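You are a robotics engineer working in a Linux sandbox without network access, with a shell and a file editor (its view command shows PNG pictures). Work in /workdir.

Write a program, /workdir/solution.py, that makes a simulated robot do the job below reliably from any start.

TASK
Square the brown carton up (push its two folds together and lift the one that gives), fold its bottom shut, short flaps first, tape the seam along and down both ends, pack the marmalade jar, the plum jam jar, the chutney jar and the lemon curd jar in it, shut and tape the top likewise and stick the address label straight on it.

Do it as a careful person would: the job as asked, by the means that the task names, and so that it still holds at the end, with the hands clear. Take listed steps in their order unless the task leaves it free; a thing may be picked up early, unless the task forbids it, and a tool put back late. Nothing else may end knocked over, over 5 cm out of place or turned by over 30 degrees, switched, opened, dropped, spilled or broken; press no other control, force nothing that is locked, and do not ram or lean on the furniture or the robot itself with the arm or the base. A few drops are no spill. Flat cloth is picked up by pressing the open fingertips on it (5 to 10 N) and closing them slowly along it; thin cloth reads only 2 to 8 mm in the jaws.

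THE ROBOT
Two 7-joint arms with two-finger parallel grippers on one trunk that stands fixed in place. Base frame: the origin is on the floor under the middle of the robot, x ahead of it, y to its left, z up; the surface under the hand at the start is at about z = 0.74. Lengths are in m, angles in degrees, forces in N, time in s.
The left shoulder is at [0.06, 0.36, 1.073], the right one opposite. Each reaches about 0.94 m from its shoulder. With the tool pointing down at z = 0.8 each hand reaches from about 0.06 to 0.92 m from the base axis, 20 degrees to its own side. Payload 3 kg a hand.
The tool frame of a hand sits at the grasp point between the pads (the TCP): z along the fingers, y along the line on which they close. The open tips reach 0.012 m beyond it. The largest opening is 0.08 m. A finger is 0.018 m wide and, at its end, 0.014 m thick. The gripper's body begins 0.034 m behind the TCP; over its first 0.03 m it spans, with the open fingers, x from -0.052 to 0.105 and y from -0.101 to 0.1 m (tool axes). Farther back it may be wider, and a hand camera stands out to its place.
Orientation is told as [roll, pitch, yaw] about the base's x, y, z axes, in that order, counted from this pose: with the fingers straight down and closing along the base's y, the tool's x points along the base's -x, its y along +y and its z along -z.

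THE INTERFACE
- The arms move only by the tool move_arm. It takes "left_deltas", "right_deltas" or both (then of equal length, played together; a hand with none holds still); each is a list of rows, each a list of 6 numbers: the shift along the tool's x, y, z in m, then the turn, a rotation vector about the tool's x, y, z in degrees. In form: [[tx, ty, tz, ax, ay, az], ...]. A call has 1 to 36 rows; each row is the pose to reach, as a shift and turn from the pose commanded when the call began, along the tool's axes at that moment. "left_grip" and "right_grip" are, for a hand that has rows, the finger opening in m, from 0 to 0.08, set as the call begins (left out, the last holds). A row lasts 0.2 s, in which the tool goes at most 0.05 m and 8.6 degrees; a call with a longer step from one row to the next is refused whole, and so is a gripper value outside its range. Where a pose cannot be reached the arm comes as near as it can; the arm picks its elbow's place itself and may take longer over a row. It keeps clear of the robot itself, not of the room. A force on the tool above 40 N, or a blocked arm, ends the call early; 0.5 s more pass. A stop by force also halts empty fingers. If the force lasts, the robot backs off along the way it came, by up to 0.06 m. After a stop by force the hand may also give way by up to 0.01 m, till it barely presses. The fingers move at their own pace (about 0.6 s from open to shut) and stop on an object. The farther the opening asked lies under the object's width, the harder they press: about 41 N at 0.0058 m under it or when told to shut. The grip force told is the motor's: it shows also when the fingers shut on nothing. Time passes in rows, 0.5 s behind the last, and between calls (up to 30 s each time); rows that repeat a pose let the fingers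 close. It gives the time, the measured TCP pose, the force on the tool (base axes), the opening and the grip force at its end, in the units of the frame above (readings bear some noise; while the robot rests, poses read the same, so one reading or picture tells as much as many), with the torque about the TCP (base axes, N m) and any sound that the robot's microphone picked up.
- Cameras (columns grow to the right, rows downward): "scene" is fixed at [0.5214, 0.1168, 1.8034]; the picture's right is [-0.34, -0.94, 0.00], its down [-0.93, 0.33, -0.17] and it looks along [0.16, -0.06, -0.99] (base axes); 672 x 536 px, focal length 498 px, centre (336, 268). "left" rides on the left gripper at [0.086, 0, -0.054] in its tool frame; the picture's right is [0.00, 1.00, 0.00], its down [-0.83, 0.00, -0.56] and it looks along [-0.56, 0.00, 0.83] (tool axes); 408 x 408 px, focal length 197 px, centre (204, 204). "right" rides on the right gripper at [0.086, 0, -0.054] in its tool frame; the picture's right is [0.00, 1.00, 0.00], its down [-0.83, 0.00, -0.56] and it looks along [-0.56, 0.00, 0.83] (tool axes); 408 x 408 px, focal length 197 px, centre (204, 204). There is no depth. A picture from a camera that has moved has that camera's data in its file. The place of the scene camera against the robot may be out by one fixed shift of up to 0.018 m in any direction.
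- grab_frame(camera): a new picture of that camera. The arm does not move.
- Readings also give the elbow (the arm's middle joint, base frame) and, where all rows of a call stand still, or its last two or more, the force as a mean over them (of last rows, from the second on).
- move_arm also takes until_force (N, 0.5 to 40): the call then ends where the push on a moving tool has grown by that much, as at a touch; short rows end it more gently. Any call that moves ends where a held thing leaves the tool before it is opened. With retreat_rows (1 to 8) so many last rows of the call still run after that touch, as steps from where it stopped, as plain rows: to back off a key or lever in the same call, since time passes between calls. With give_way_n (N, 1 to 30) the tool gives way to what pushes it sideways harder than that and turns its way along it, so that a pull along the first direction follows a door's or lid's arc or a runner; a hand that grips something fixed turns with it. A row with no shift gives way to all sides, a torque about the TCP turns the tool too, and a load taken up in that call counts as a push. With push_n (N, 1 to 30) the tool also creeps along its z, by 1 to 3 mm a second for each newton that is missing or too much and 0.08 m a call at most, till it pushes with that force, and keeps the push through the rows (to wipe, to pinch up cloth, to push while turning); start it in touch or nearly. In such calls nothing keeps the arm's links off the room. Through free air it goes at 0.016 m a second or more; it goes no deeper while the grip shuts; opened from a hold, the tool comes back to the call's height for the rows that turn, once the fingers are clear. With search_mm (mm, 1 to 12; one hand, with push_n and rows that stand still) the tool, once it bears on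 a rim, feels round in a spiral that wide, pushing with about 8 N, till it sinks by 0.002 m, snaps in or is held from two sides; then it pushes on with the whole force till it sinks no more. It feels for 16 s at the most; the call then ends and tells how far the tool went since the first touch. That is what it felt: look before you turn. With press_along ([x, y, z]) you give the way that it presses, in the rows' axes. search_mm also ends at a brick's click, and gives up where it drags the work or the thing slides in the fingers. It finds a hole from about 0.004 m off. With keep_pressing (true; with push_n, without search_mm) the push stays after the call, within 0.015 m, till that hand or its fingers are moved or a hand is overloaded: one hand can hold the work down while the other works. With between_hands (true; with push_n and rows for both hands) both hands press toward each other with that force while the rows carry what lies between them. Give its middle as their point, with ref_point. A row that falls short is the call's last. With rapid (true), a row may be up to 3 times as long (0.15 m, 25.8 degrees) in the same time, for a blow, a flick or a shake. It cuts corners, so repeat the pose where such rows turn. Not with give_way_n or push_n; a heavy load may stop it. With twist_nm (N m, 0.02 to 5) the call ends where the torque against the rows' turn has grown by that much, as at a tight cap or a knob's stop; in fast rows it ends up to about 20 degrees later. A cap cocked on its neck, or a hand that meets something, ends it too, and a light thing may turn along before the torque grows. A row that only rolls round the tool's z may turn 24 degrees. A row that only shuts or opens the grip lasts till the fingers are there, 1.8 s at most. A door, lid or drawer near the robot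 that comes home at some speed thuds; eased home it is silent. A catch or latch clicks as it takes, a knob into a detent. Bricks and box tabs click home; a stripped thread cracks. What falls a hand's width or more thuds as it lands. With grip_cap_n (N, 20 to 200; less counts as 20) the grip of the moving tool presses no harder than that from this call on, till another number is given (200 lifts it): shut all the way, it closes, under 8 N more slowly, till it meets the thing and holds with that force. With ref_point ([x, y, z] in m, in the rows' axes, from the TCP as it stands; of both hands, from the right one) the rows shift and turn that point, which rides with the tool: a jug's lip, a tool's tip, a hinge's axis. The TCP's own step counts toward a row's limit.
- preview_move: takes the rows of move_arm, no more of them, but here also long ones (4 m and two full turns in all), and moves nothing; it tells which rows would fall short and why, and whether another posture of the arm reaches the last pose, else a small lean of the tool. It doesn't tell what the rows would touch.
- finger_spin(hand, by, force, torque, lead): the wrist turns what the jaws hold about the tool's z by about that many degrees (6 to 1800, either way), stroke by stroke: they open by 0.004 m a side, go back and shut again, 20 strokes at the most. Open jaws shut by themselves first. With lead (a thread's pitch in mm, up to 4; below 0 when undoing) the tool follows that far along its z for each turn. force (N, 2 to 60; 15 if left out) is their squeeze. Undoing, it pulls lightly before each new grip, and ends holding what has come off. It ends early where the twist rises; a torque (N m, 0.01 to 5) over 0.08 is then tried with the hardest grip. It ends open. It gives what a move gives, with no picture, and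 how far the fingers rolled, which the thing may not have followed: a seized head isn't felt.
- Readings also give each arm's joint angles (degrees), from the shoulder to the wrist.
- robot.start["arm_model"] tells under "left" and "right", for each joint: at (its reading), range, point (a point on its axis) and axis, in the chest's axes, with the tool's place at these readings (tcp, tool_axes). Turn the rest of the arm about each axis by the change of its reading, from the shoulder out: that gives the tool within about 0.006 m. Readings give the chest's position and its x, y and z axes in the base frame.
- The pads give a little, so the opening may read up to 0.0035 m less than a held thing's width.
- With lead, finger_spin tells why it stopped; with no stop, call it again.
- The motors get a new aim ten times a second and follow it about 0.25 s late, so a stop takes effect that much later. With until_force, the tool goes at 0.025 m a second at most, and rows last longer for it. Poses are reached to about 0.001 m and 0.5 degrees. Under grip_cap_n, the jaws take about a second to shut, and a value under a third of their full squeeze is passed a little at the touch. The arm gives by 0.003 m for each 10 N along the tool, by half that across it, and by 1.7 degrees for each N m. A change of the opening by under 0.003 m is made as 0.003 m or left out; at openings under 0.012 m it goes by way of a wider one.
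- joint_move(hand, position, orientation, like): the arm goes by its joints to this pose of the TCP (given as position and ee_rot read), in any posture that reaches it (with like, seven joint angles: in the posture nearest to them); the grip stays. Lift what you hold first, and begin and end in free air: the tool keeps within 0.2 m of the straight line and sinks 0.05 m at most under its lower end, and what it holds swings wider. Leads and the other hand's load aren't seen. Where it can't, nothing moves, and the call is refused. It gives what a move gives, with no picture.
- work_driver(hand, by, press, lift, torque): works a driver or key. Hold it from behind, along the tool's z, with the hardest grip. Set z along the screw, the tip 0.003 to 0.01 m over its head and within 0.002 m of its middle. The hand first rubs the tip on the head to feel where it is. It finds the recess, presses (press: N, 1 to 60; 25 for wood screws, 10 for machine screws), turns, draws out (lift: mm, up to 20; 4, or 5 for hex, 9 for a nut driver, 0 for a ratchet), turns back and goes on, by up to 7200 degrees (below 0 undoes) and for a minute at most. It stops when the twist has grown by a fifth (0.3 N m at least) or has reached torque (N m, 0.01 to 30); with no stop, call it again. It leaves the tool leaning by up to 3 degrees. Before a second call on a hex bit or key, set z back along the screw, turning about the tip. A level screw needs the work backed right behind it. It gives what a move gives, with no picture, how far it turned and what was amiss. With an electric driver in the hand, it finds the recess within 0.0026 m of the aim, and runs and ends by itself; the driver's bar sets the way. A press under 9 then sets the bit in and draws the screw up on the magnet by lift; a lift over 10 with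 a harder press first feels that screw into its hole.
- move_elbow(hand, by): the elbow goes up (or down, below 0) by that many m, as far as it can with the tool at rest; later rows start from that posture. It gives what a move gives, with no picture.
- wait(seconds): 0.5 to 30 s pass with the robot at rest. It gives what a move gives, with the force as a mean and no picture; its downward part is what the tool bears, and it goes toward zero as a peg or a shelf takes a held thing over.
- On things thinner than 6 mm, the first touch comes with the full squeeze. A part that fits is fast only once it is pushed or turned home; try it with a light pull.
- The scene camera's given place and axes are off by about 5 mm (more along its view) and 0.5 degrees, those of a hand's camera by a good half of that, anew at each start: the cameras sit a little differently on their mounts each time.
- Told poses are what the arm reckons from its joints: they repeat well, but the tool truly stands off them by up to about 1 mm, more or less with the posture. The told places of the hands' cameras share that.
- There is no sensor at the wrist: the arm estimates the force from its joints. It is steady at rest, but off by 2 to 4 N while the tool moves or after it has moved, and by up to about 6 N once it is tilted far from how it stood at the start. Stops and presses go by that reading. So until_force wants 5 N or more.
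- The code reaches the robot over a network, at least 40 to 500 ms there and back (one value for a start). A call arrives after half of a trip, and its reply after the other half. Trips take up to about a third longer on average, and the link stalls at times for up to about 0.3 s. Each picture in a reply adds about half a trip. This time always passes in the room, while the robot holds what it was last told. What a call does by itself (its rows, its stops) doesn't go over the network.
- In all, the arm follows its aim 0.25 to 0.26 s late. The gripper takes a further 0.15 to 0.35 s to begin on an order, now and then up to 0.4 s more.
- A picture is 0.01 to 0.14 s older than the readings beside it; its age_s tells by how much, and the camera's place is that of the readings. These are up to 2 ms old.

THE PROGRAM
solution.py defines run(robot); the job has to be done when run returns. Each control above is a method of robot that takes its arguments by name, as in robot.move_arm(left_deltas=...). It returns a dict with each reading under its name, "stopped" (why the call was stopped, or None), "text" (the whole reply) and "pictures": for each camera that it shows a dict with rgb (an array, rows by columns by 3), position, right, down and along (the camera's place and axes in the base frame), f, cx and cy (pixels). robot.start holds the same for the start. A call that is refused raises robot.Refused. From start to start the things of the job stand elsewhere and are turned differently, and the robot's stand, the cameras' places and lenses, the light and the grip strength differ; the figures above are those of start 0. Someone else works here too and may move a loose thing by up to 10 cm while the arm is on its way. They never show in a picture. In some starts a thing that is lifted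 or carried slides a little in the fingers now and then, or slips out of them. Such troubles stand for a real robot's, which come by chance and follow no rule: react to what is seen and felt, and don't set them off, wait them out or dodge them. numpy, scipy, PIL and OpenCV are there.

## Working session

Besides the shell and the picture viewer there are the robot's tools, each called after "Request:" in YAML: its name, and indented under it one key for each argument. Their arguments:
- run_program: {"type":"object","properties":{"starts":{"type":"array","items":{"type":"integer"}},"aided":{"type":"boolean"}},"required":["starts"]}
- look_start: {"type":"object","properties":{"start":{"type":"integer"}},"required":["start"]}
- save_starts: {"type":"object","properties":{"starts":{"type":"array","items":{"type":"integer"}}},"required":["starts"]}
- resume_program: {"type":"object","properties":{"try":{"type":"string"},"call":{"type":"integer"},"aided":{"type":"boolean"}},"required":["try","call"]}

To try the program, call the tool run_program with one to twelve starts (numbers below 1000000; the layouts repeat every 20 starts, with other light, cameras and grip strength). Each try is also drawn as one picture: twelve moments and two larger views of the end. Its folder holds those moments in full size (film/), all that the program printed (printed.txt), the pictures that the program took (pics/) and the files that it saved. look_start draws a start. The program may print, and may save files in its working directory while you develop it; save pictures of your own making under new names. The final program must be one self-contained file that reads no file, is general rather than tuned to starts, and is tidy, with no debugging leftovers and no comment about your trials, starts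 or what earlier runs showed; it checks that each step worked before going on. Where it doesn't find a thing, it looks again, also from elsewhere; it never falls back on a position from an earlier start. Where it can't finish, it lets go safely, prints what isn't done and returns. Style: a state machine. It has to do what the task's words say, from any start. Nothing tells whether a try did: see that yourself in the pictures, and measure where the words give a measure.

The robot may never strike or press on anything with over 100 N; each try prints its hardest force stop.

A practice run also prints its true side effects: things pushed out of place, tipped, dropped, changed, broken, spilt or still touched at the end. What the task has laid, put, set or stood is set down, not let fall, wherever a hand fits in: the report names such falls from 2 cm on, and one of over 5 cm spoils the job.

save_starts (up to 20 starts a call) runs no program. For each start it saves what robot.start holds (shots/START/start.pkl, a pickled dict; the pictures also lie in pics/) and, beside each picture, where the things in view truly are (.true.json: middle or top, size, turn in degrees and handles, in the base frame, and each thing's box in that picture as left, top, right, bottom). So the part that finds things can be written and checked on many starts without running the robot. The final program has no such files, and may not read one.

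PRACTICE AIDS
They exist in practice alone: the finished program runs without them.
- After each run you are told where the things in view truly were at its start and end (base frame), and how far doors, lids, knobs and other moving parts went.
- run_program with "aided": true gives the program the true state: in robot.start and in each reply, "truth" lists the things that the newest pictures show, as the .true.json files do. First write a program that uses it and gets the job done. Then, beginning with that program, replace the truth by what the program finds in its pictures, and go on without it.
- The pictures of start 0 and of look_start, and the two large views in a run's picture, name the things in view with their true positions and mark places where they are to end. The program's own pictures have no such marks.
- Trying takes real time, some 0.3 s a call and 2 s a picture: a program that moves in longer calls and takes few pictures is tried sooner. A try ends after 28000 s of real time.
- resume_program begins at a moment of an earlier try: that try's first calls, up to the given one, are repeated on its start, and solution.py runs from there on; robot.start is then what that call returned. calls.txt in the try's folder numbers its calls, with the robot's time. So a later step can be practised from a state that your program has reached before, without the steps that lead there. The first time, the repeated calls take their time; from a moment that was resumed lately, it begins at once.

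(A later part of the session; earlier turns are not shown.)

```bash
cd /workdir; ls; wc -l src/*.py
```

```text
__pycache__
an.py
cam.py
col.py
dev.py
ed.py
exp_pinch.py
job.py
job_064.py
kin.py
layouts.py
lib.py
m.py
maps.py
mk.py
mont.py
pics
runs
shots
solution.py
spy.py
src
start0
steps.py
t1.py
t10.py
t2.py
t3.py
t4.py
t5.py
t6.py
t7.py
t8.py
t9.py
tr.sh
v
x.py
x0.py
  144 src/a_base.py
  146 src/b_pic.py
  107 src/c_match.py
  165 src/d_things.py
  140 src/e_arms.py
  164 src/f_poses.py
  124 src/g_room.py
  557 src/h_job.py
 1547 total
```

```bash
cd /workdir; cat src/a_base.py src/b_pic.py src/c_match.py
```

```text
"""Erect a flat carton, tape its bottom, pack four jars, tape its top and label it.

Lengths are in metres and angles in degrees, in the robot's base frame. A carton's own
axes are u (along its long walls, from the robot's left to its right) and w (away from
the robot). Everything is located with the two hand cameras.
"""
import math
from contextlib import suppress
from dataclasses import dataclass, replace
from functools import cached_property
from itertools import groupby

import cv2
import numpy as np
from scipy.optimize import linear_sum_assignment
from scipy.spatial.transform import Rotation

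TABLE = 0.74
HANDS, SIDES = ('left', 'right'), (-1, 1)
OPEN = .08


class Setback(Exception):
    """A step did not come out as planned."""


class OutOfReach(Setback):
    """An arm fell short of its pose."""


# ---------------------------------------------------------------- geometry

def vec(*values):
    return np.array(values, float)


UP = vec(0, 0, 1)
DOWNWARD = np.diag([-1., 1., -1.])


def sind(a):
    return math.sin(math.radians(a))


def cosd(a):
    return math.cos(math.radians(a))


def wrap(a, period=360):
    return (a + period / 2) % period - period / 2


def sweep(start, end, step=10):
    """Angles from start to end, a step apart at the most."""
    return np.linspace(start, end, math.ceil(abs(end - start) / step) + 1)


def unit(v):
    return v / np.linalg.norm(v)


def heading(yaw):
    return vec(cosd(yaw), sind(yaw), 0)


def turn(axis, angle):
    return Rotation.from_rotvec(unit(axis) * angle, degrees=True).as_matrix()


def angle_between(a, b):
    return math.degrees(Rotation.from_matrix(a.T @ b).magnitude())


def between(a, b, share):
    return a @ Rotation.from_rotvec(Rotation.from_matrix(a.T @ b).as_rotvec() * share).as_matrix()


def down(yaw=0.):
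    """Tool axes with the fingers straight down and the camera looking towards yaw."""
    return turn(UP, yaw) @ DOWNWARD


def tool_axes(z, x):
    """Tool axes with the fingers along z and the camera on the side x."""
    z = unit(z)
    x = unit(x - z * (x @ z))
    return np.column_stack([x, np.cross(z, x), z])


def leaning(toward, angle, camera):
    """Tool axes with the fingers pointing down and, by angle, toward a level direction."""
    return tool_axes(toward * sind(angle) - UP * cosd(angle), camera)


def tip_at(point, axes, tip=(0, 0, 0)):
    """The tool pose that brings a point given in tool axes to a place."""
    return point - axes @ vec(*tip), axes


def moved(pose, shift):
    return pose[0] + shift, pose[1]


def above(pose, height):
    return moved(pose, UP * height)


def raised(poses, height):
    return [above(pose, height) for pose in poses]


def backed(pose, distance):
    """The pose drawn back along the fingers."""
    return moved(pose, -distance * pose[1][:, 2])


@dataclass(frozen=True)
class Place:
    """A position and heading on the table."""
    x: float = 0.
    y: float = 0.
    yaw: float = 0.

    @property
    def u(self):
        return heading(self.yaw)

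    @property
    def w(self):
        return heading(self.yaw + 90)

    def at(self, u=0., w=0., z=TABLE):
        return vec(self.x, self.y, z) + u * self.u + w * self.w

    def toward(self, other, share):
        return Place(self.x + (other.x - self.x) * share, self.y + (other.y - self.y) * share,
                     self.yaw + (other.yaw - self.yaw) * share)

    def distance(self, other):
        return math.hypot(self.x - other.x, self.y - other.y)

    def shifted(self, u=0., w=0., yaw=0.):
        return Place(*self.at(u, w)[:2], self.yaw + yaw)


# ---------------------------------------------------------------- pictures

WOOD = vec(205, 155, 85)
PAD_OUTLINE = np.array([(-4.5, -23.5), (-8.5, -20.5), (-20.5, 3.5), (-8.5, 24.5), (7.5, 24.5), (12.5, 14.5),
                        (11.5, 7.5), (17.5, -.5), (17.5, -12.5), (13.5, -22.5)])
PAD_SEEN_AT = vec(.044, .0385, .0937)
DIRECTIONS = 12
SHARP, BROAD = 1, 2.5
COLOURS = ('red', 'tray', 'tape', 'white', 'black', 'lid')


def ramp(value, low, high):
    return np.clip((value - low) / (high - low), 0, 1)


def blur(image, sigma):
    return cv2.GaussianBlur(image, (0, 0), sigma)


def grid(xs, ys, z=0.):
    """Points of a level grid, one row for each y."""
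    x, y = np.meshgrid(xs, ys)
    return np.dstack([x, y, np.full(x.shape, z)])


def peak(scores):
    """Column and row of the best score, to a fraction of a cell."""
    row, col = np.unravel_index(np.argmax(scores), scores.shape)

    def fine(line, i):
        if not 0 < i < len(line) - 1:
            return i
        return i + (line[i + 1] - line[i - 1]) / (2 * (2 * line[i] - line[i - 1] - line[i + 1]) + 1e-9)
    return vec(fine(scores[row], col), fine(scores[:, col], row))


def mount_error(shot):
    """How far a hand camera sits off its told place, from where it sees its open finger pads."""
    light = np.asarray(shot['rgb'], np.float32).max(2)
    pad = np.zeros((71, 71), np.uint8)
    cv2.fillPoly(pad, [np.int32((PAD_OUTLINE + 35) * 16)], 255, cv2.LINE_AA, 4)
    pad = np.float32(pad) / 255
    rim = blur(pad, 3) - pad
    seen = []
    for image in (light, light[:, ::-1]):
        window = image[228:342, 54:168]
        dark, bright = np.percentile(window, (3, 50))
        scores = cv2.matchTemplate(np.float32(ramp(window, dark, (dark + bright) / 2)), rim, cv2.TM_CCORR)
        seen.append(peak(scores) + (54 + 35.5, 228 + 35.5))
    (left, left_row), (right, right_row) = seen
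    right = light.shape[1] - right
    depth = 2 * PAD_SEEN_AT[0] * shot['f'] / (right - left)
    middle = vec((left + right) / 2 - shot['cx'], (left_row + right_row) / 2 - shot['cy'], shot['f'])
    error = PAD_SEEN_AT * (0, 1, 1) - middle * depth / shot['f']
    return error if np.linalg.norm(error) < .011 else np.zeros(3)


def even_exposure(rgb):
    """The picture as bright as it takes to give wood and card their usual shade."""
    tints = np.log((rgb + 3) / WOOD)
    wooden = np.ptp(tints, axis=2) < .15
    return np.float32(rgb * (WOOD[1] / np.percentile(rgb[wooden, 1], 60) if wooden.mean() > .05 else 1))


def calibration(shot, tool):
    """A hand camera's mount error and colour gains, from an open hand's view over the table."""
    mount = mount_error(shot)
    picture = Picture(shot, tool, OPEN, mount, 1)
    table = grid(np.arange(.56, .75, .01), np.arange(-.6, .5, .01), TABLE)
    colours = picture.sample(np.float32(shot['rgb']), table)[picture.sample(picture.clear, table) > .9]
    return mount, WOOD / np.median(colours, 0)


class Picture:
    """One frame of a hand camera with its corrected place and colours."""

    def __init__(self, shot, tool, gap, mount, gains):
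        self.rgb = even_exposure(np.float32(shot['rgb']) * gains)
        self.axes = np.array([shot['right'], shot['down'], shot['along']], float)
        self.eye = vec(*shot['position']) + mount @ self.axes
        self.focal = shot['f']
        self.centre = vec(shot['cx'], shot['cy']) - .5
        self.clear = self.free_view(tool, gap)

    def project(self, points, shifts=np.zeros(3)):
        """Columns and rows at which points show."""
        local, offset = np.float32((points - self.eye) @ self.axes.T), np.float32(shifts @ self.axes.T)
        scale = np.float32(self.focal) / np.maximum(local[..., 2] + offset[..., 2], np.float32(1e-3))
        return [(local[..., i] + offset[..., i]) * scale + np.float32(self.centre[i]) for i in (0, 1)]

    def free_view(self, tool, gap):
        """1 where the hand does not hide the view."""
        clear = np.ones(self.rgb.shape[:2], np.uint8)
        parts = [[(x, y, z) for x in (-.01, .024) for y in (-.1, .1) for z in (-.034, -.05)]]
        for side in (-1, 1):
            parts.append([(x * half, side * (gap / 2 + y), z) for x in (-1, 1)
                          for half, z, ys in ((.011, .014, (-.002, .012)), (.015, -.036, (0, .036))) for y in ys])
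        for part in parts:
            corners = np.column_stack(self.project(tool[0] + np.array(part) @ tool[1].T))
            cv2.fillConvexPoly(clear, cv2.convexHull(np.int32(corners)), 0)
        clear[[0, -1]] = clear[:, [0, -1]] = 0
        return np.float32(cv2.erode(clear, np.ones((5, 5))))

    def sample(self, image, points):
        """Values of an image at a grid of points in space."""
        return cv2.remap(image, *(np.clip(p, -9, 999) for p in self.project(points)), cv2.INTER_LINEAR)

    @cached_property
    def colours(self):
        """For each kind of surface, how much each pixel looks like it (0 to 1)."""
        red, green, blue = np.moveaxis(blur(self.rgb, .6) + 3, 2, 0)
        warm, yellow = np.log(red / green), np.log(green / blue)
        pale = np.maximum(ramp(blue, 95, 135) * ramp(yellow, .55, .4), ramp(warm, .21, .14) * ramp(green, 170, 200))
        checks = cv2.morphologyEx(np.float32(pale), cv2.MORPH_CLOSE, cv2.getStructuringElement(cv2.MORPH_ELLIPSE, (9, 9)))
        kinds = {'red': ramp(warm, .75, 1.05) * ramp(yellow, .75, .5),
                 'tray': ramp(warm, .45, .65) * ramp(yellow, .45, .3),
                 'tape': ramp(warm + .5 * yellow, .78, .98) * ramp(yellow, .6, .8),
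                 'white': ramp(warm, .25, .15) * ramp(yellow, .42, .28) * ramp(green, 110, 160),
                 'black': ramp(red, 125, 95) * ramp(warm, .3, .15),
                 'lid': checks}
        return {kind: np.float32(share * self.clear) for kind, share in kinds.items()}

    @cached_property
    def edges(self):
        """Thin maps of the sharp edges, one for each direction of the edge's normal."""
        sharp = blur(self.rgb, .9) - .8 * blur(self.rgb, 3)
        sharp *= 160 / (blur(self.rgb.mean(2), 4) + 30)[..., None]
        dx, dy = cv2.Scharr(sharp, -1, 1, 0) / 32, cv2.Scharr(sharp, -1, 0, 1) / 32
        maps = []
        for k in range(DIRECTIONS):
            c, s = cosd(180 * k / DIRECTIONS), sind(180 * k / DIRECTIONS)
            across = np.linalg.norm(c * dx + s * dy, axis=2)
            along = np.linalg.norm(c * dy - s * dx, axis=2)
            beside = [cv2.warpAffine(across, vec(1, 0, d * c, 0, 1, d * s).reshape(2, 3), across.shape[::-1])
                      for d in (-1, 1)]
            strength = np.maximum(across - 2 * along - .4, 0) * (across >= np.maximum(*beside))
            maps.append(np.float32(strength / (strength + 1.5) * self.clear))
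        return maps

    @cached_property
    def fields(self):
        """The edge and colour maps one under the other, spread narrowly and widely."""
        return {sigma: np.vstack([2.5 * sigma * (blur(m, sigma) - blur(m, 3 * sigma)) * self.clear for m in self.edges]
                                 + [blur(self.colours[kind], sigma) * self.clear for kind in COLOURS])
                for sigma in (SHARP, BROAD)}


# ---------------------------------------------------------------- matching shapes to pictures

EDGE = -1


class Shape:
    """What a thing looks like, as weighted marks in its own frame: edges and coloured spots."""

    def __init__(self):
        self.marks = np.zeros((0, 8))
        self.panels = []

    def add(self, points, tangent, kind, weight):
        self.marks = np.vstack([self.marks, np.hstack([points, np.tile([*tangent, kind, weight], (len(points), 1))])])

    def line(self, start, end, weight=1., spacing=.008):
        count = math.ceil(np.linalg.norm(end - start) / spacing)
        points = start + np.outer((np.arange(count) + .5) / count, end - start)
        self.add(points, end - start, EDGE, weight)
        return points

    def border(self, start, end, colour, inward, edge=1.):
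        """An edge with a colour on its inward side and not on the other."""
        points = self.line(start, end, edge)
        for side in (1, -1):
            self.add(points + side * inward, UP, COLOURS.index(colour), side)

    def patch(self, corners, z, colour, edge=.5, margin=.004):
        """A level patch of one colour with its corners anticlockwise."""
        corners = np.array([(x, y, z) for x, y in corners])
        for start, end in zip(corners, np.roll(corners, -1, 0)):
            self.border(start, end, colour, margin * unit(np.cross(UP, end - start)), edge)
        return self

    def panel(self, corner, along, across):
        """A sheet of card that shows its rim and hides what is behind it."""
        first = len(self.marks)
        for start, run in ((corner, along), (corner + across, along), (corner, across), (corner + along, across)):
            self.line(start, start + run)
        into = np.linalg.inv([along, across, unit(np.cross(along, across))])
        self.panels.append((corner, into, slice(first, len(self.marks))))

    def seen_from(self, eye):
        """The marks that no panel hides. A panel seen edge-on shows one line only, so its rim counts for less."""
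        marks, shown = self.marks.copy(), np.ones(len(self.marks), bool)
        for corner, into, rim in self.panels:
            start, end = (marks[:, :3] - corner) @ into, (eye - corner) @ into
            marks[rim, 7] *= np.interp(abs(end[2]), [.01, .04], [.4, 1])
            share = start[:, 2] / (start[:, 2] - end[2] + 1e-12)
            hit = (start + share[:, None] * (end - start))[:, :2]
            shown &= ~((share > .012) & (share < 1) & (abs(hit - .5) < .5).all(1))
        return marks[shown]


def oblong(u0, u1, w0, w1):
    return [(u0, w0), (u1, w0), (u1, w1), (u0, w1)]


def circle(radius, u=0., w=0.):
    return [(u + radius * cosd(a), w + radius * sind(a)) for a in range(0, 360, 18)]


def agreement(pictures, shape, place, shifts=np.zeros((1, 3)), sigma=SHARP):
    """How well the pictures show the shape at a place, for each shift, and how much of it is in view."""
    axes, origin = turn(UP, place.yaw), place.at(z=0)
    total, in_view = 0., 0.
    for picture in pictures:
        marks = shape.seen_from((picture.eye - origin) @ axes)
        points = origin + marks[:, :3] @ axes.T
        run = np.subtract(picture.project(points + .05 * marks[:, 3:6] @ axes.T), picture.project(points))
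        direction = np.round(np.arctan2(run[1], run[0]) / np.pi * DIRECTIONS + DIRECTIONS / 2) % DIRECTIONS
        layer = np.where(marks[:, 6] == EDGE, direction, DIRECTIONS + marks[:, 6])
        height, width = picture.clear.shape
        cols, rows = picture.project(points, shifts[:, None])
        values = cv2.remap(picture.fields[sigma], np.clip(cols, 0, width - 1),
                           np.clip(rows, 0, height - 1) + np.float32(layer * height), cv2.INTER_LINEAR)
        total = total + values @ np.float32(marks[:, 7])
        in_view += picture.sample(picture.clear, points[None])[0] @ np.maximum(marks[:, 7], 0)
    return total, in_view


def candidates(pictures, shape, near, reach, swing, cell, sigma):
    """The best place at each heading within a reach and a swing, best first, with its score."""
    steps = np.arange(-round(reach / cell), round(reach / cell) + 1) * cell
    shifts = grid(steps, steps).reshape(-1, 3)
    pitch = math.degrees(1.5 * cell / np.linalg.norm(shape.marks[:, :2], axis=1).max())
    found = []
    for yaw in near.yaw + pitch * np.arange(-round(swing / pitch), round(swing / pitch) + 1):
        scores = agreement(pictures, shape, replace(near, yaw=yaw), shifts, sigma)[0]
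        x, y, _ = shifts[np.argmax(scores)]
        found.append((scores.max(), Place(near.x + x, near.y + y, yaw)))
    return sorted(found, key=lambda pair: -pair[0])


def refine(pictures, shape, place, swing):
    for cell, sigma in ((.002, BROAD), (.001, SHARP), (.0004, SHARP)):
        score, place = candidates(pictures, shape, place, 3 * cell, swing * cell / .002, cell, sigma)[0]
    return score, place


def locate(pictures, shape, near, reach, swing):
    """The place that fits the pictures best, and the share of the shape that they confirm there."""
    rough = candidates(pictures, shape, near, reach, swing, .005, BROAD)[:4]
    score, place = max((refine(pictures, shape, place, min(swing, 3)) for _, place in rough), key=lambda pair: pair[0])
    return place, score / max(agreement(pictures, shape, place)[1], 1)
```

```bash
cd /workdir; cat src/d_things.py src/e_arms.py
```

```text
# ---------------------------------------------------------------- the things of the job

LENGTH, WIDTH, CARD = .21, .15, .0033
WALL, FLAP, SHORT_HINGE = .0505, .076, .047
END, FLAT, TAPE_WIDTH = .1085, 2.3, .048
JAR_TOP, LABEL_HEIGHT = .798, .815
LID_TINT = {'marmalade': (85, 60), 'plum jam': (25, 0), 'chutney': (35, 28), 'lemon curd': (35, 130)}
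LABEL_LENGTH, LABEL_WIDTH = .114, .076

GUN = (Shape().patch(circle(.037, .038, .009), .797, 'red').patch(circle(.054, .038, .009), .797, 'tape', margin=.006)
       .patch(oblong(-.153, -.035, -.028, -.005), .777, 'red'))
TRAY = Shape().patch(oblong(-.09, .09, -.09, .09), .752, 'tray', margin=.006)
LEAFLET = Shape().patch(oblong(0, .04, -.21, .21), .742, 'white', margin=.006)
JAR = Shape().patch(circle(.0235), JAR_TOP, 'lid')


def label_shape(height):
    corners = oblong(-LABEL_LENGTH / 2, LABEL_LENGTH / 2, -LABEL_WIDTH / 2, LABEL_WIDTH / 2)
    return Shape().patch(corners, height, 'white', edge=1, margin=.003)


LABEL = label_shape(LABEL_HEIGHT)


@dataclass(frozen=True)
class Carton:
    """The carton as a tube with flaps. Lying, its working end points at the robot; standing, it points up.

    skew is the angle between neighbouring walls. flaps are the working end's near, far, left and right
    flaps, in degrees inward from straight. tape lists the halves of its seam that are taped (-1 is the
    left one, 1 the right one). sealed says that the other end is taped shut.
    """
    place: Place
    standing: bool = False
    sealed: bool = False
    skew: float = FLAT
    flaps: tuple = (0, 0, 0, 0)
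    tape: tuple = ()

    @property
    def rim(self):
        """Height of the standing carton's upper hinges."""
        return TABLE + 2 * WALL + (.002 if self.sealed else FLAP)

    @property
    def top(self):
        return self.place.at(z=self.rim)

    def with_flap(self, index, angle):
        return replace(self, flaps=(*self.flaps[:index], angle, *self.flaps[index + 1:]))

    @cached_property
    def shape(self):
        u, w = vec(1, 0, 0), vec(0, 1, 0)
        if self.standing:
            deep, axis, middle = w, UP, UP * (self.rim - WALL)
        else:
            deep, axis, middle = UP, -w, UP * (TABLE + CARD + WIDTH / 2 * sind(self.skew))
        long, short = u * LENGTH, (u * cosd(self.skew) + deep * sind(self.skew)) * WIDTH
        sides = ((long, -short, WALL), (-long, short, WALL), (-short, -long, SHORT_HINGE), (short, long, SHORT_HINGE))
        shape = Shape()
        for (run, offset, hinge), angle in zip(sides, self.flaps):
            outward = unit(np.cross(run, axis))
            start = middle + (offset - run) / 2 + outward * CARD / 2
            shape.panel(start - axis * hinge, run, 2 * hinge * axis)
            start, run = start + .003 * unit(run), run - .006 * unit(run)
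            shape.panel(start + axis * hinge, run, FLAP * (axis * cosd(angle) - outward * sind(angle)))
            if not self.sealed:
                shape.panel(start - axis * hinge, run, -FLAP * axis)
        for side in self.tape:
            for outward in (-w, w):
                corner = vec(side * END, 0, self.rim + CARD) + outward * TAPE_WIDTH / 2
                for end in (corner * (0, 1, 1), corner - UP * .055):
                    shape.border(corner, end, 'tape', -.006 * outward)
        return shape


def table_edge(pictures):
    """How far ahead the table begins."""
    xs = np.arange(.15, .7, .002)
    points = grid(xs, np.arange(-.4, .2, .01), TABLE)
    warmth = np.median([picture.sample(picture.rgb[..., 0] - picture.rgb[..., 2], points) for picture in pictures], (0, 1))
    return xs[np.argmax(warmth > .7 * (WOOD[0] - WOOD[2]))]


def evidence(pictures, carton, shifts=np.zeros((1, 3)), sigma=BROAD):
    """How much speaks for a carton, for each shift. Edges that should show and do not count against it."""
    score, in_view = agreement(pictures, carton.shape, carton.place, shifts, sigma)
    return score - .04 * in_view


def likeliest(pictures, cartons, play, sigma):
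    """The one of some cartons that fits best, if each may lie off its place by some play."""
    shifts = grid(*[play * vec(0, -1, 1)] * 2).reshape(-1, 3)
    scores = np.array([evidence(pictures, carton, shifts, sigma) for carton in cartons])
    best, shift = np.unravel_index(np.argmax(scores), scores.shape)
    place = cartons[best].place
    return replace(cartons[best], place=Place(*(place.at() + shifts[shift])[:2], place.yaw))


def fit_carton(pictures, carton, reach, swing):
    """The carton's place, skew and flaps as the pictures show them, sought from a guess."""
    carton = replace(carton, place=candidates(pictures, carton.shape, carton.place, reach, swing, .005, BROAD)[0][1])
    for spread, play, sigma in ((1, .005, BROAD), (.2, .001, SHARP)):
        if not carton.sealed:
            skews = np.unique(np.clip(carton.skew + spread * np.arange(-40, 41, 4), FLAT, 94))
            carton = likeliest(pictures, [replace(carton, skew=skew) for skew in skews], play, sigma)
        for index, most in enumerate((90, 90, 105, 105) if carton.standing and not carton.tape else ()):
            angles = np.unique(np.clip(carton.flaps[index] + spread * np.arange(-180, 181, 5), -95, most))
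            carton = likeliest(pictures, [carton.with_flap(index, angle) for angle in angles], 0, sigma)
        carton = replace(carton, place=refine(pictures, carton.shape, carton.place, 3)[1])
    return carton


def recognise(pictures, guesses, reach, swing):
    """The carton that fits best, sought from each guess, and the share of it that the pictures confirm."""
    carton = likeliest(pictures, [fit_carton(pictures, guess, reach, swing) for guess in guesses], 0, SHARP)
    score, in_view = agreement(pictures, carton.shape, carton.place)
    return carton, score[0] / max(in_view, 1)


def taped(picture, carton, side):
    """Whether tape runs from the middle of the seam to one end of the carton and down its wall."""
    line = [(u, .002) for u in np.arange(-.01, .1, .003)] + [(END, z) for z in np.arange(-.006, -.05, -.003)]
    points = np.array([[carton.place.at(side * u, w, carton.rim + z) for u, z in line] for w in (-.015, .015, -.035, .035)])
    shades = np.log(picture.sample(blur(picture.rgb, .8), points) + 3)
    bare = np.linalg.norm(shades[:2] - shades[2:], axis=2) < .1
    return all(np.convolve(row, np.ones(4)).max() < 4 for row in bare)


def band(picture, colour, points, across, width):
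    """How far to the side of some points a band of one colour runs, and how distinct it is."""
    offsets = np.arange(-.07, .07, .001)
    shares = picture.sample(picture.colours[colour], np.array(points)[:, None] + offsets[:, None] * across)
    profile = np.sort(shares, 0)[-3:].mean(0)
    margin = np.ones(6) / -12
    scores = np.correlate(profile, np.hstack([margin, np.ones(round(width / .001)) * .001 / width, margin]), 'same')
    return offsets[np.argmax(scores)], scores.max()


def find_jars(pictures, near, reach, count, taboo):
    """The places of the likeliest jars around a place and outside some blocks, each with its quality."""
    steps = np.arange(-reach, reach, .004)
    shifts = grid(steps, steps).reshape(-1, 3)
    scores = agreement(pictures, JAR, replace(near, yaw=0), shifts, BROAD)[0]
    for block in taboo:
        scores[block.distance(near.at() + shifts) < .015] = -np.inf
    jars = []
    for _ in range(count):
        best = shifts[np.argmax(scores)]
        jars.append(locate(pictures, JAR, Place(near.x + best[0], near.y + best[1]), .005, 0))
        scores[np.linalg.norm(shifts - best, axis=1) < .044] = -np.inf
    return jars


def name_jars(picture, places, names):
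    """The place of each named jar, told by the colour of its lid."""
    def tint(place):
        steps = np.linspace(-.013, .013, 14)
        lid = picture.sample(picture.rgb, grid(place.x + steps, place.y + steps, JAR_TOP)).reshape(-1, 3)
        return -np.diff(lid[lid.sum(1) <= np.percentile(lid.sum(1), 40)].mean(0))
    unlike = [[np.linalg.norm(tint(place) - LID_TINT[name]) for place in places] for name in names]
    return {names[row]: places[col] for row, col in zip(*linear_sum_assignment(unlike))}


# ---------------------------------------------------------------- the two arms

SHOULDER = {'left': vec(.06, .36, 1.073), 'right': vec(.06, -.36, 1.073)}
PARKED = {'left': (vec(.45, .15, 1.1), down()), 'right': (vec(.48, -.55, 1.1), down())}
WRIST_MIDDLE = {'left': -60, 'right': 40}
EASY_POSTURE = [10, -5, 5, 125, 0, 60, 15]
EASY_REACH, LEAST_REACH = .77, {'left': .38, 'right': .3}


def wrist_from_shoulder(hand, pose):
    return backed(pose, .21)[0] - SHOULDER[hand]


def overreach(hand, pose):
    """By how much a pose lies farther off than the arm goes with ease."""
    return max(0, np.linalg.norm(wrist_from_shoulder(hand, pose)) - EASY_REACH)


def facing(hand, axes):
    """The yaw of a tool, counted within the turn that this hand's wrist has."""
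    _, _, z, w = Rotation.from_matrix(axes @ DOWNWARD).as_quat()
    return WRIST_MIDDLE[hand] + wrap(2 * math.degrees(math.atan2(z, w)) - WRIST_MIDDLE[hand])


class Arms:
    """Moves the hands through poses given in the base frame. A pose is (position, axes)."""

    def __init__(self, robot):
        self.robot = robot
        self.reading = robot.start
        self.aim = {hand: self.pose(hand) for hand in HANDS}

    def pose(self, hand):
        axes = Rotation.from_euler('xyz', self.reading[hand + '_ee_rot'], degrees=True).as_matrix() @ DOWNWARD
        return vec(*self.reading[hand + '_position']), axes

    def gap(self, hand):
        return self.reading[hand + '_finger_gap']

    def accept(self, *hands):
        """Go on from where the hands have come to."""
        for hand in hands:
            self.aim[hand] = self.pose(hand)

    def divide(self, paths, step, twist):
        """Cuts the paths into rows, so that the hands pass their n-th poses together."""
        rows = {hand: [] for hand in paths}
        last = {hand: self.aim[hand] for hand in paths}
        for leg in range(max(map(len, paths.values()))):
            goal = {hand: path[min(leg, len(path) - 1)] for hand, path in paths.items()}
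            count = math.ceil(max(max(np.linalg.norm(goal[hand][0] - last[hand][0]) / step,
                                      angle_between(last[hand][1], goal[hand][1]) / twist, .1) for hand in paths))
            for hand in paths:
                (start, axes), (end, final) = last[hand], goal[hand]
                rows[hand] += [(start + (end - start) * share, between(axes, final, share))
                               for share in np.arange(1, count + 1) / count]
            last = goal
        return rows

    def move(self, paths, grips=None, step=.045, twist=8, **options):
        """Follows the paths. Returns True if a touch that was asked for ended the move."""
        rows = self.divide(paths, step, twist)
        grips = {hand + '_grip': float(gap) for hand, gap in (grips or {}).items() if gap is not None}
        for first in range(0, len(next(iter(rows.values()))), 36):
            batch = {hand: poses[first:first + 36] for hand, poses in rows.items()}
            deltas = {hand + '_deltas': [self.delta(hand, pose) for pose in poses] for hand, poses in batch.items()}
            self.reading = self.robot.move_arm(**deltas, **grips, **options)
            grips = {}
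            if self.reading['stopped']:
                self.accept(*HANDS)
                if 'until_force' in options:
                    return True
                raise Setback(self.reading['stopped'])
            for hand, poses in batch.items():
                self.aim[hand] = poses[-1]
                if 'push_n' in options:
                    self.accept(hand)
                elif any(key.startswith(hand + ' hand out of reach') for key in self.reading):
                    self.accept(hand)
                    (place, axes), (wanted, final) = self.aim[hand], poses[-1]
                    if np.linalg.norm(place - wanted) > .005 or angle_between(axes, final) > 3:
                        raise OutOfReach(f'the {hand} hand cannot reach {np.round(wanted, 2)}')
        return False

    def delta(self, hand, pose):
        start, axes = self.aim[hand]
        return [*(axes.T @ (pose[0] - start)).tolist(),
                *Rotation.from_matrix(axes.T @ pose[1]).as_rotvec(degrees=True).tolist()]

    def go(self, hand, *poses, grip=None, **options):
        return self.move({hand: poses}, {hand: grip}, **options)

    def both(self, *pairs, grip=None, **options):
        self.move(dict(zip(HANDS, zip(*pairs))), dict.fromkeys(HANDS, grip), **options)

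    def travel(self, left=None, right=None, grips=(None, None)):
        """Goes through free air, as far as each arm reaches and turning its wrist the way round that it can."""
        paths = {}
        for hand, goal in zip(HANDS, (left, right)):
            if goal is not None:
                inward = -unit(wrist_from_shoulder(hand, goal) * (1, 1, 0))
                start, goal = self.aim[hand], moved(goal, overreach(hand, goal) * inward)
                yaws = [facing(hand, axes) for _, axes in (start, goal)]
                halfway = down(np.mean(yaws)) if np.ptp(yaws) > 120 else between(start[1], goal[1], .5)
                paths[hand] = [((start[0] + goal[0]) / 2, halfway), goal]
        self.move(paths, {hand: gap for hand, gap in zip(HANDS, grips) if hand in paths})

    def winding(self, hand):
        """How far an arm is twisted about its upper arm or forearm."""
        return np.abs(self.reading[hand + '_joint angles'])[[2, 4]].max()

    def park(self, *hands):
        """Takes the hands aside and unwinds their arms."""
        with suppress(OutOfReach):
            self.travel(**{hand: PARKED[hand] for hand in hands})
        for hand in hands:
            if self.winding(hand) > 25 or np.linalg.norm(self.aim[hand][0] - PARKED[hand][0]) > .01:
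                self.reading = self.robot.joint_move(hand=hand, position=PARKED[hand][0].tolist(),
                                                     orientation=[0, 0, 0], like=EASY_POSTURE)
                self.accept(hand)

    def grip(self, hand, gap, rows=4, **options):
        self.go(hand, *[self.aim[hand]] * rows, grip=gap, **options)
        return self.gap(hand)

    def press(self, hand, force, *poses, **options):
        """Bears down with a force, on the spot or along a path."""
        downward = (self.aim[hand][1].T @ -UP).tolist()
        self.go(hand, *(poses or [self.aim[hand]] * 4), push_n=force, press_along=downward, **options)

    def let_up(self, hand, height):
        """Ends a press. The arm gave way under it, so its aim is read anew once it rests in the air."""
        self.go(hand, *[above(self.aim[hand], height)] * 4, step=.03)
        self.accept(hand)

    def touch(self, hand, direction, travel, step=.003):
        """Feels its way along a direction. Returns True at a touch."""
        return self.go(hand, moved(self.aim[hand], direction * travel), step=step, until_force=5)
```

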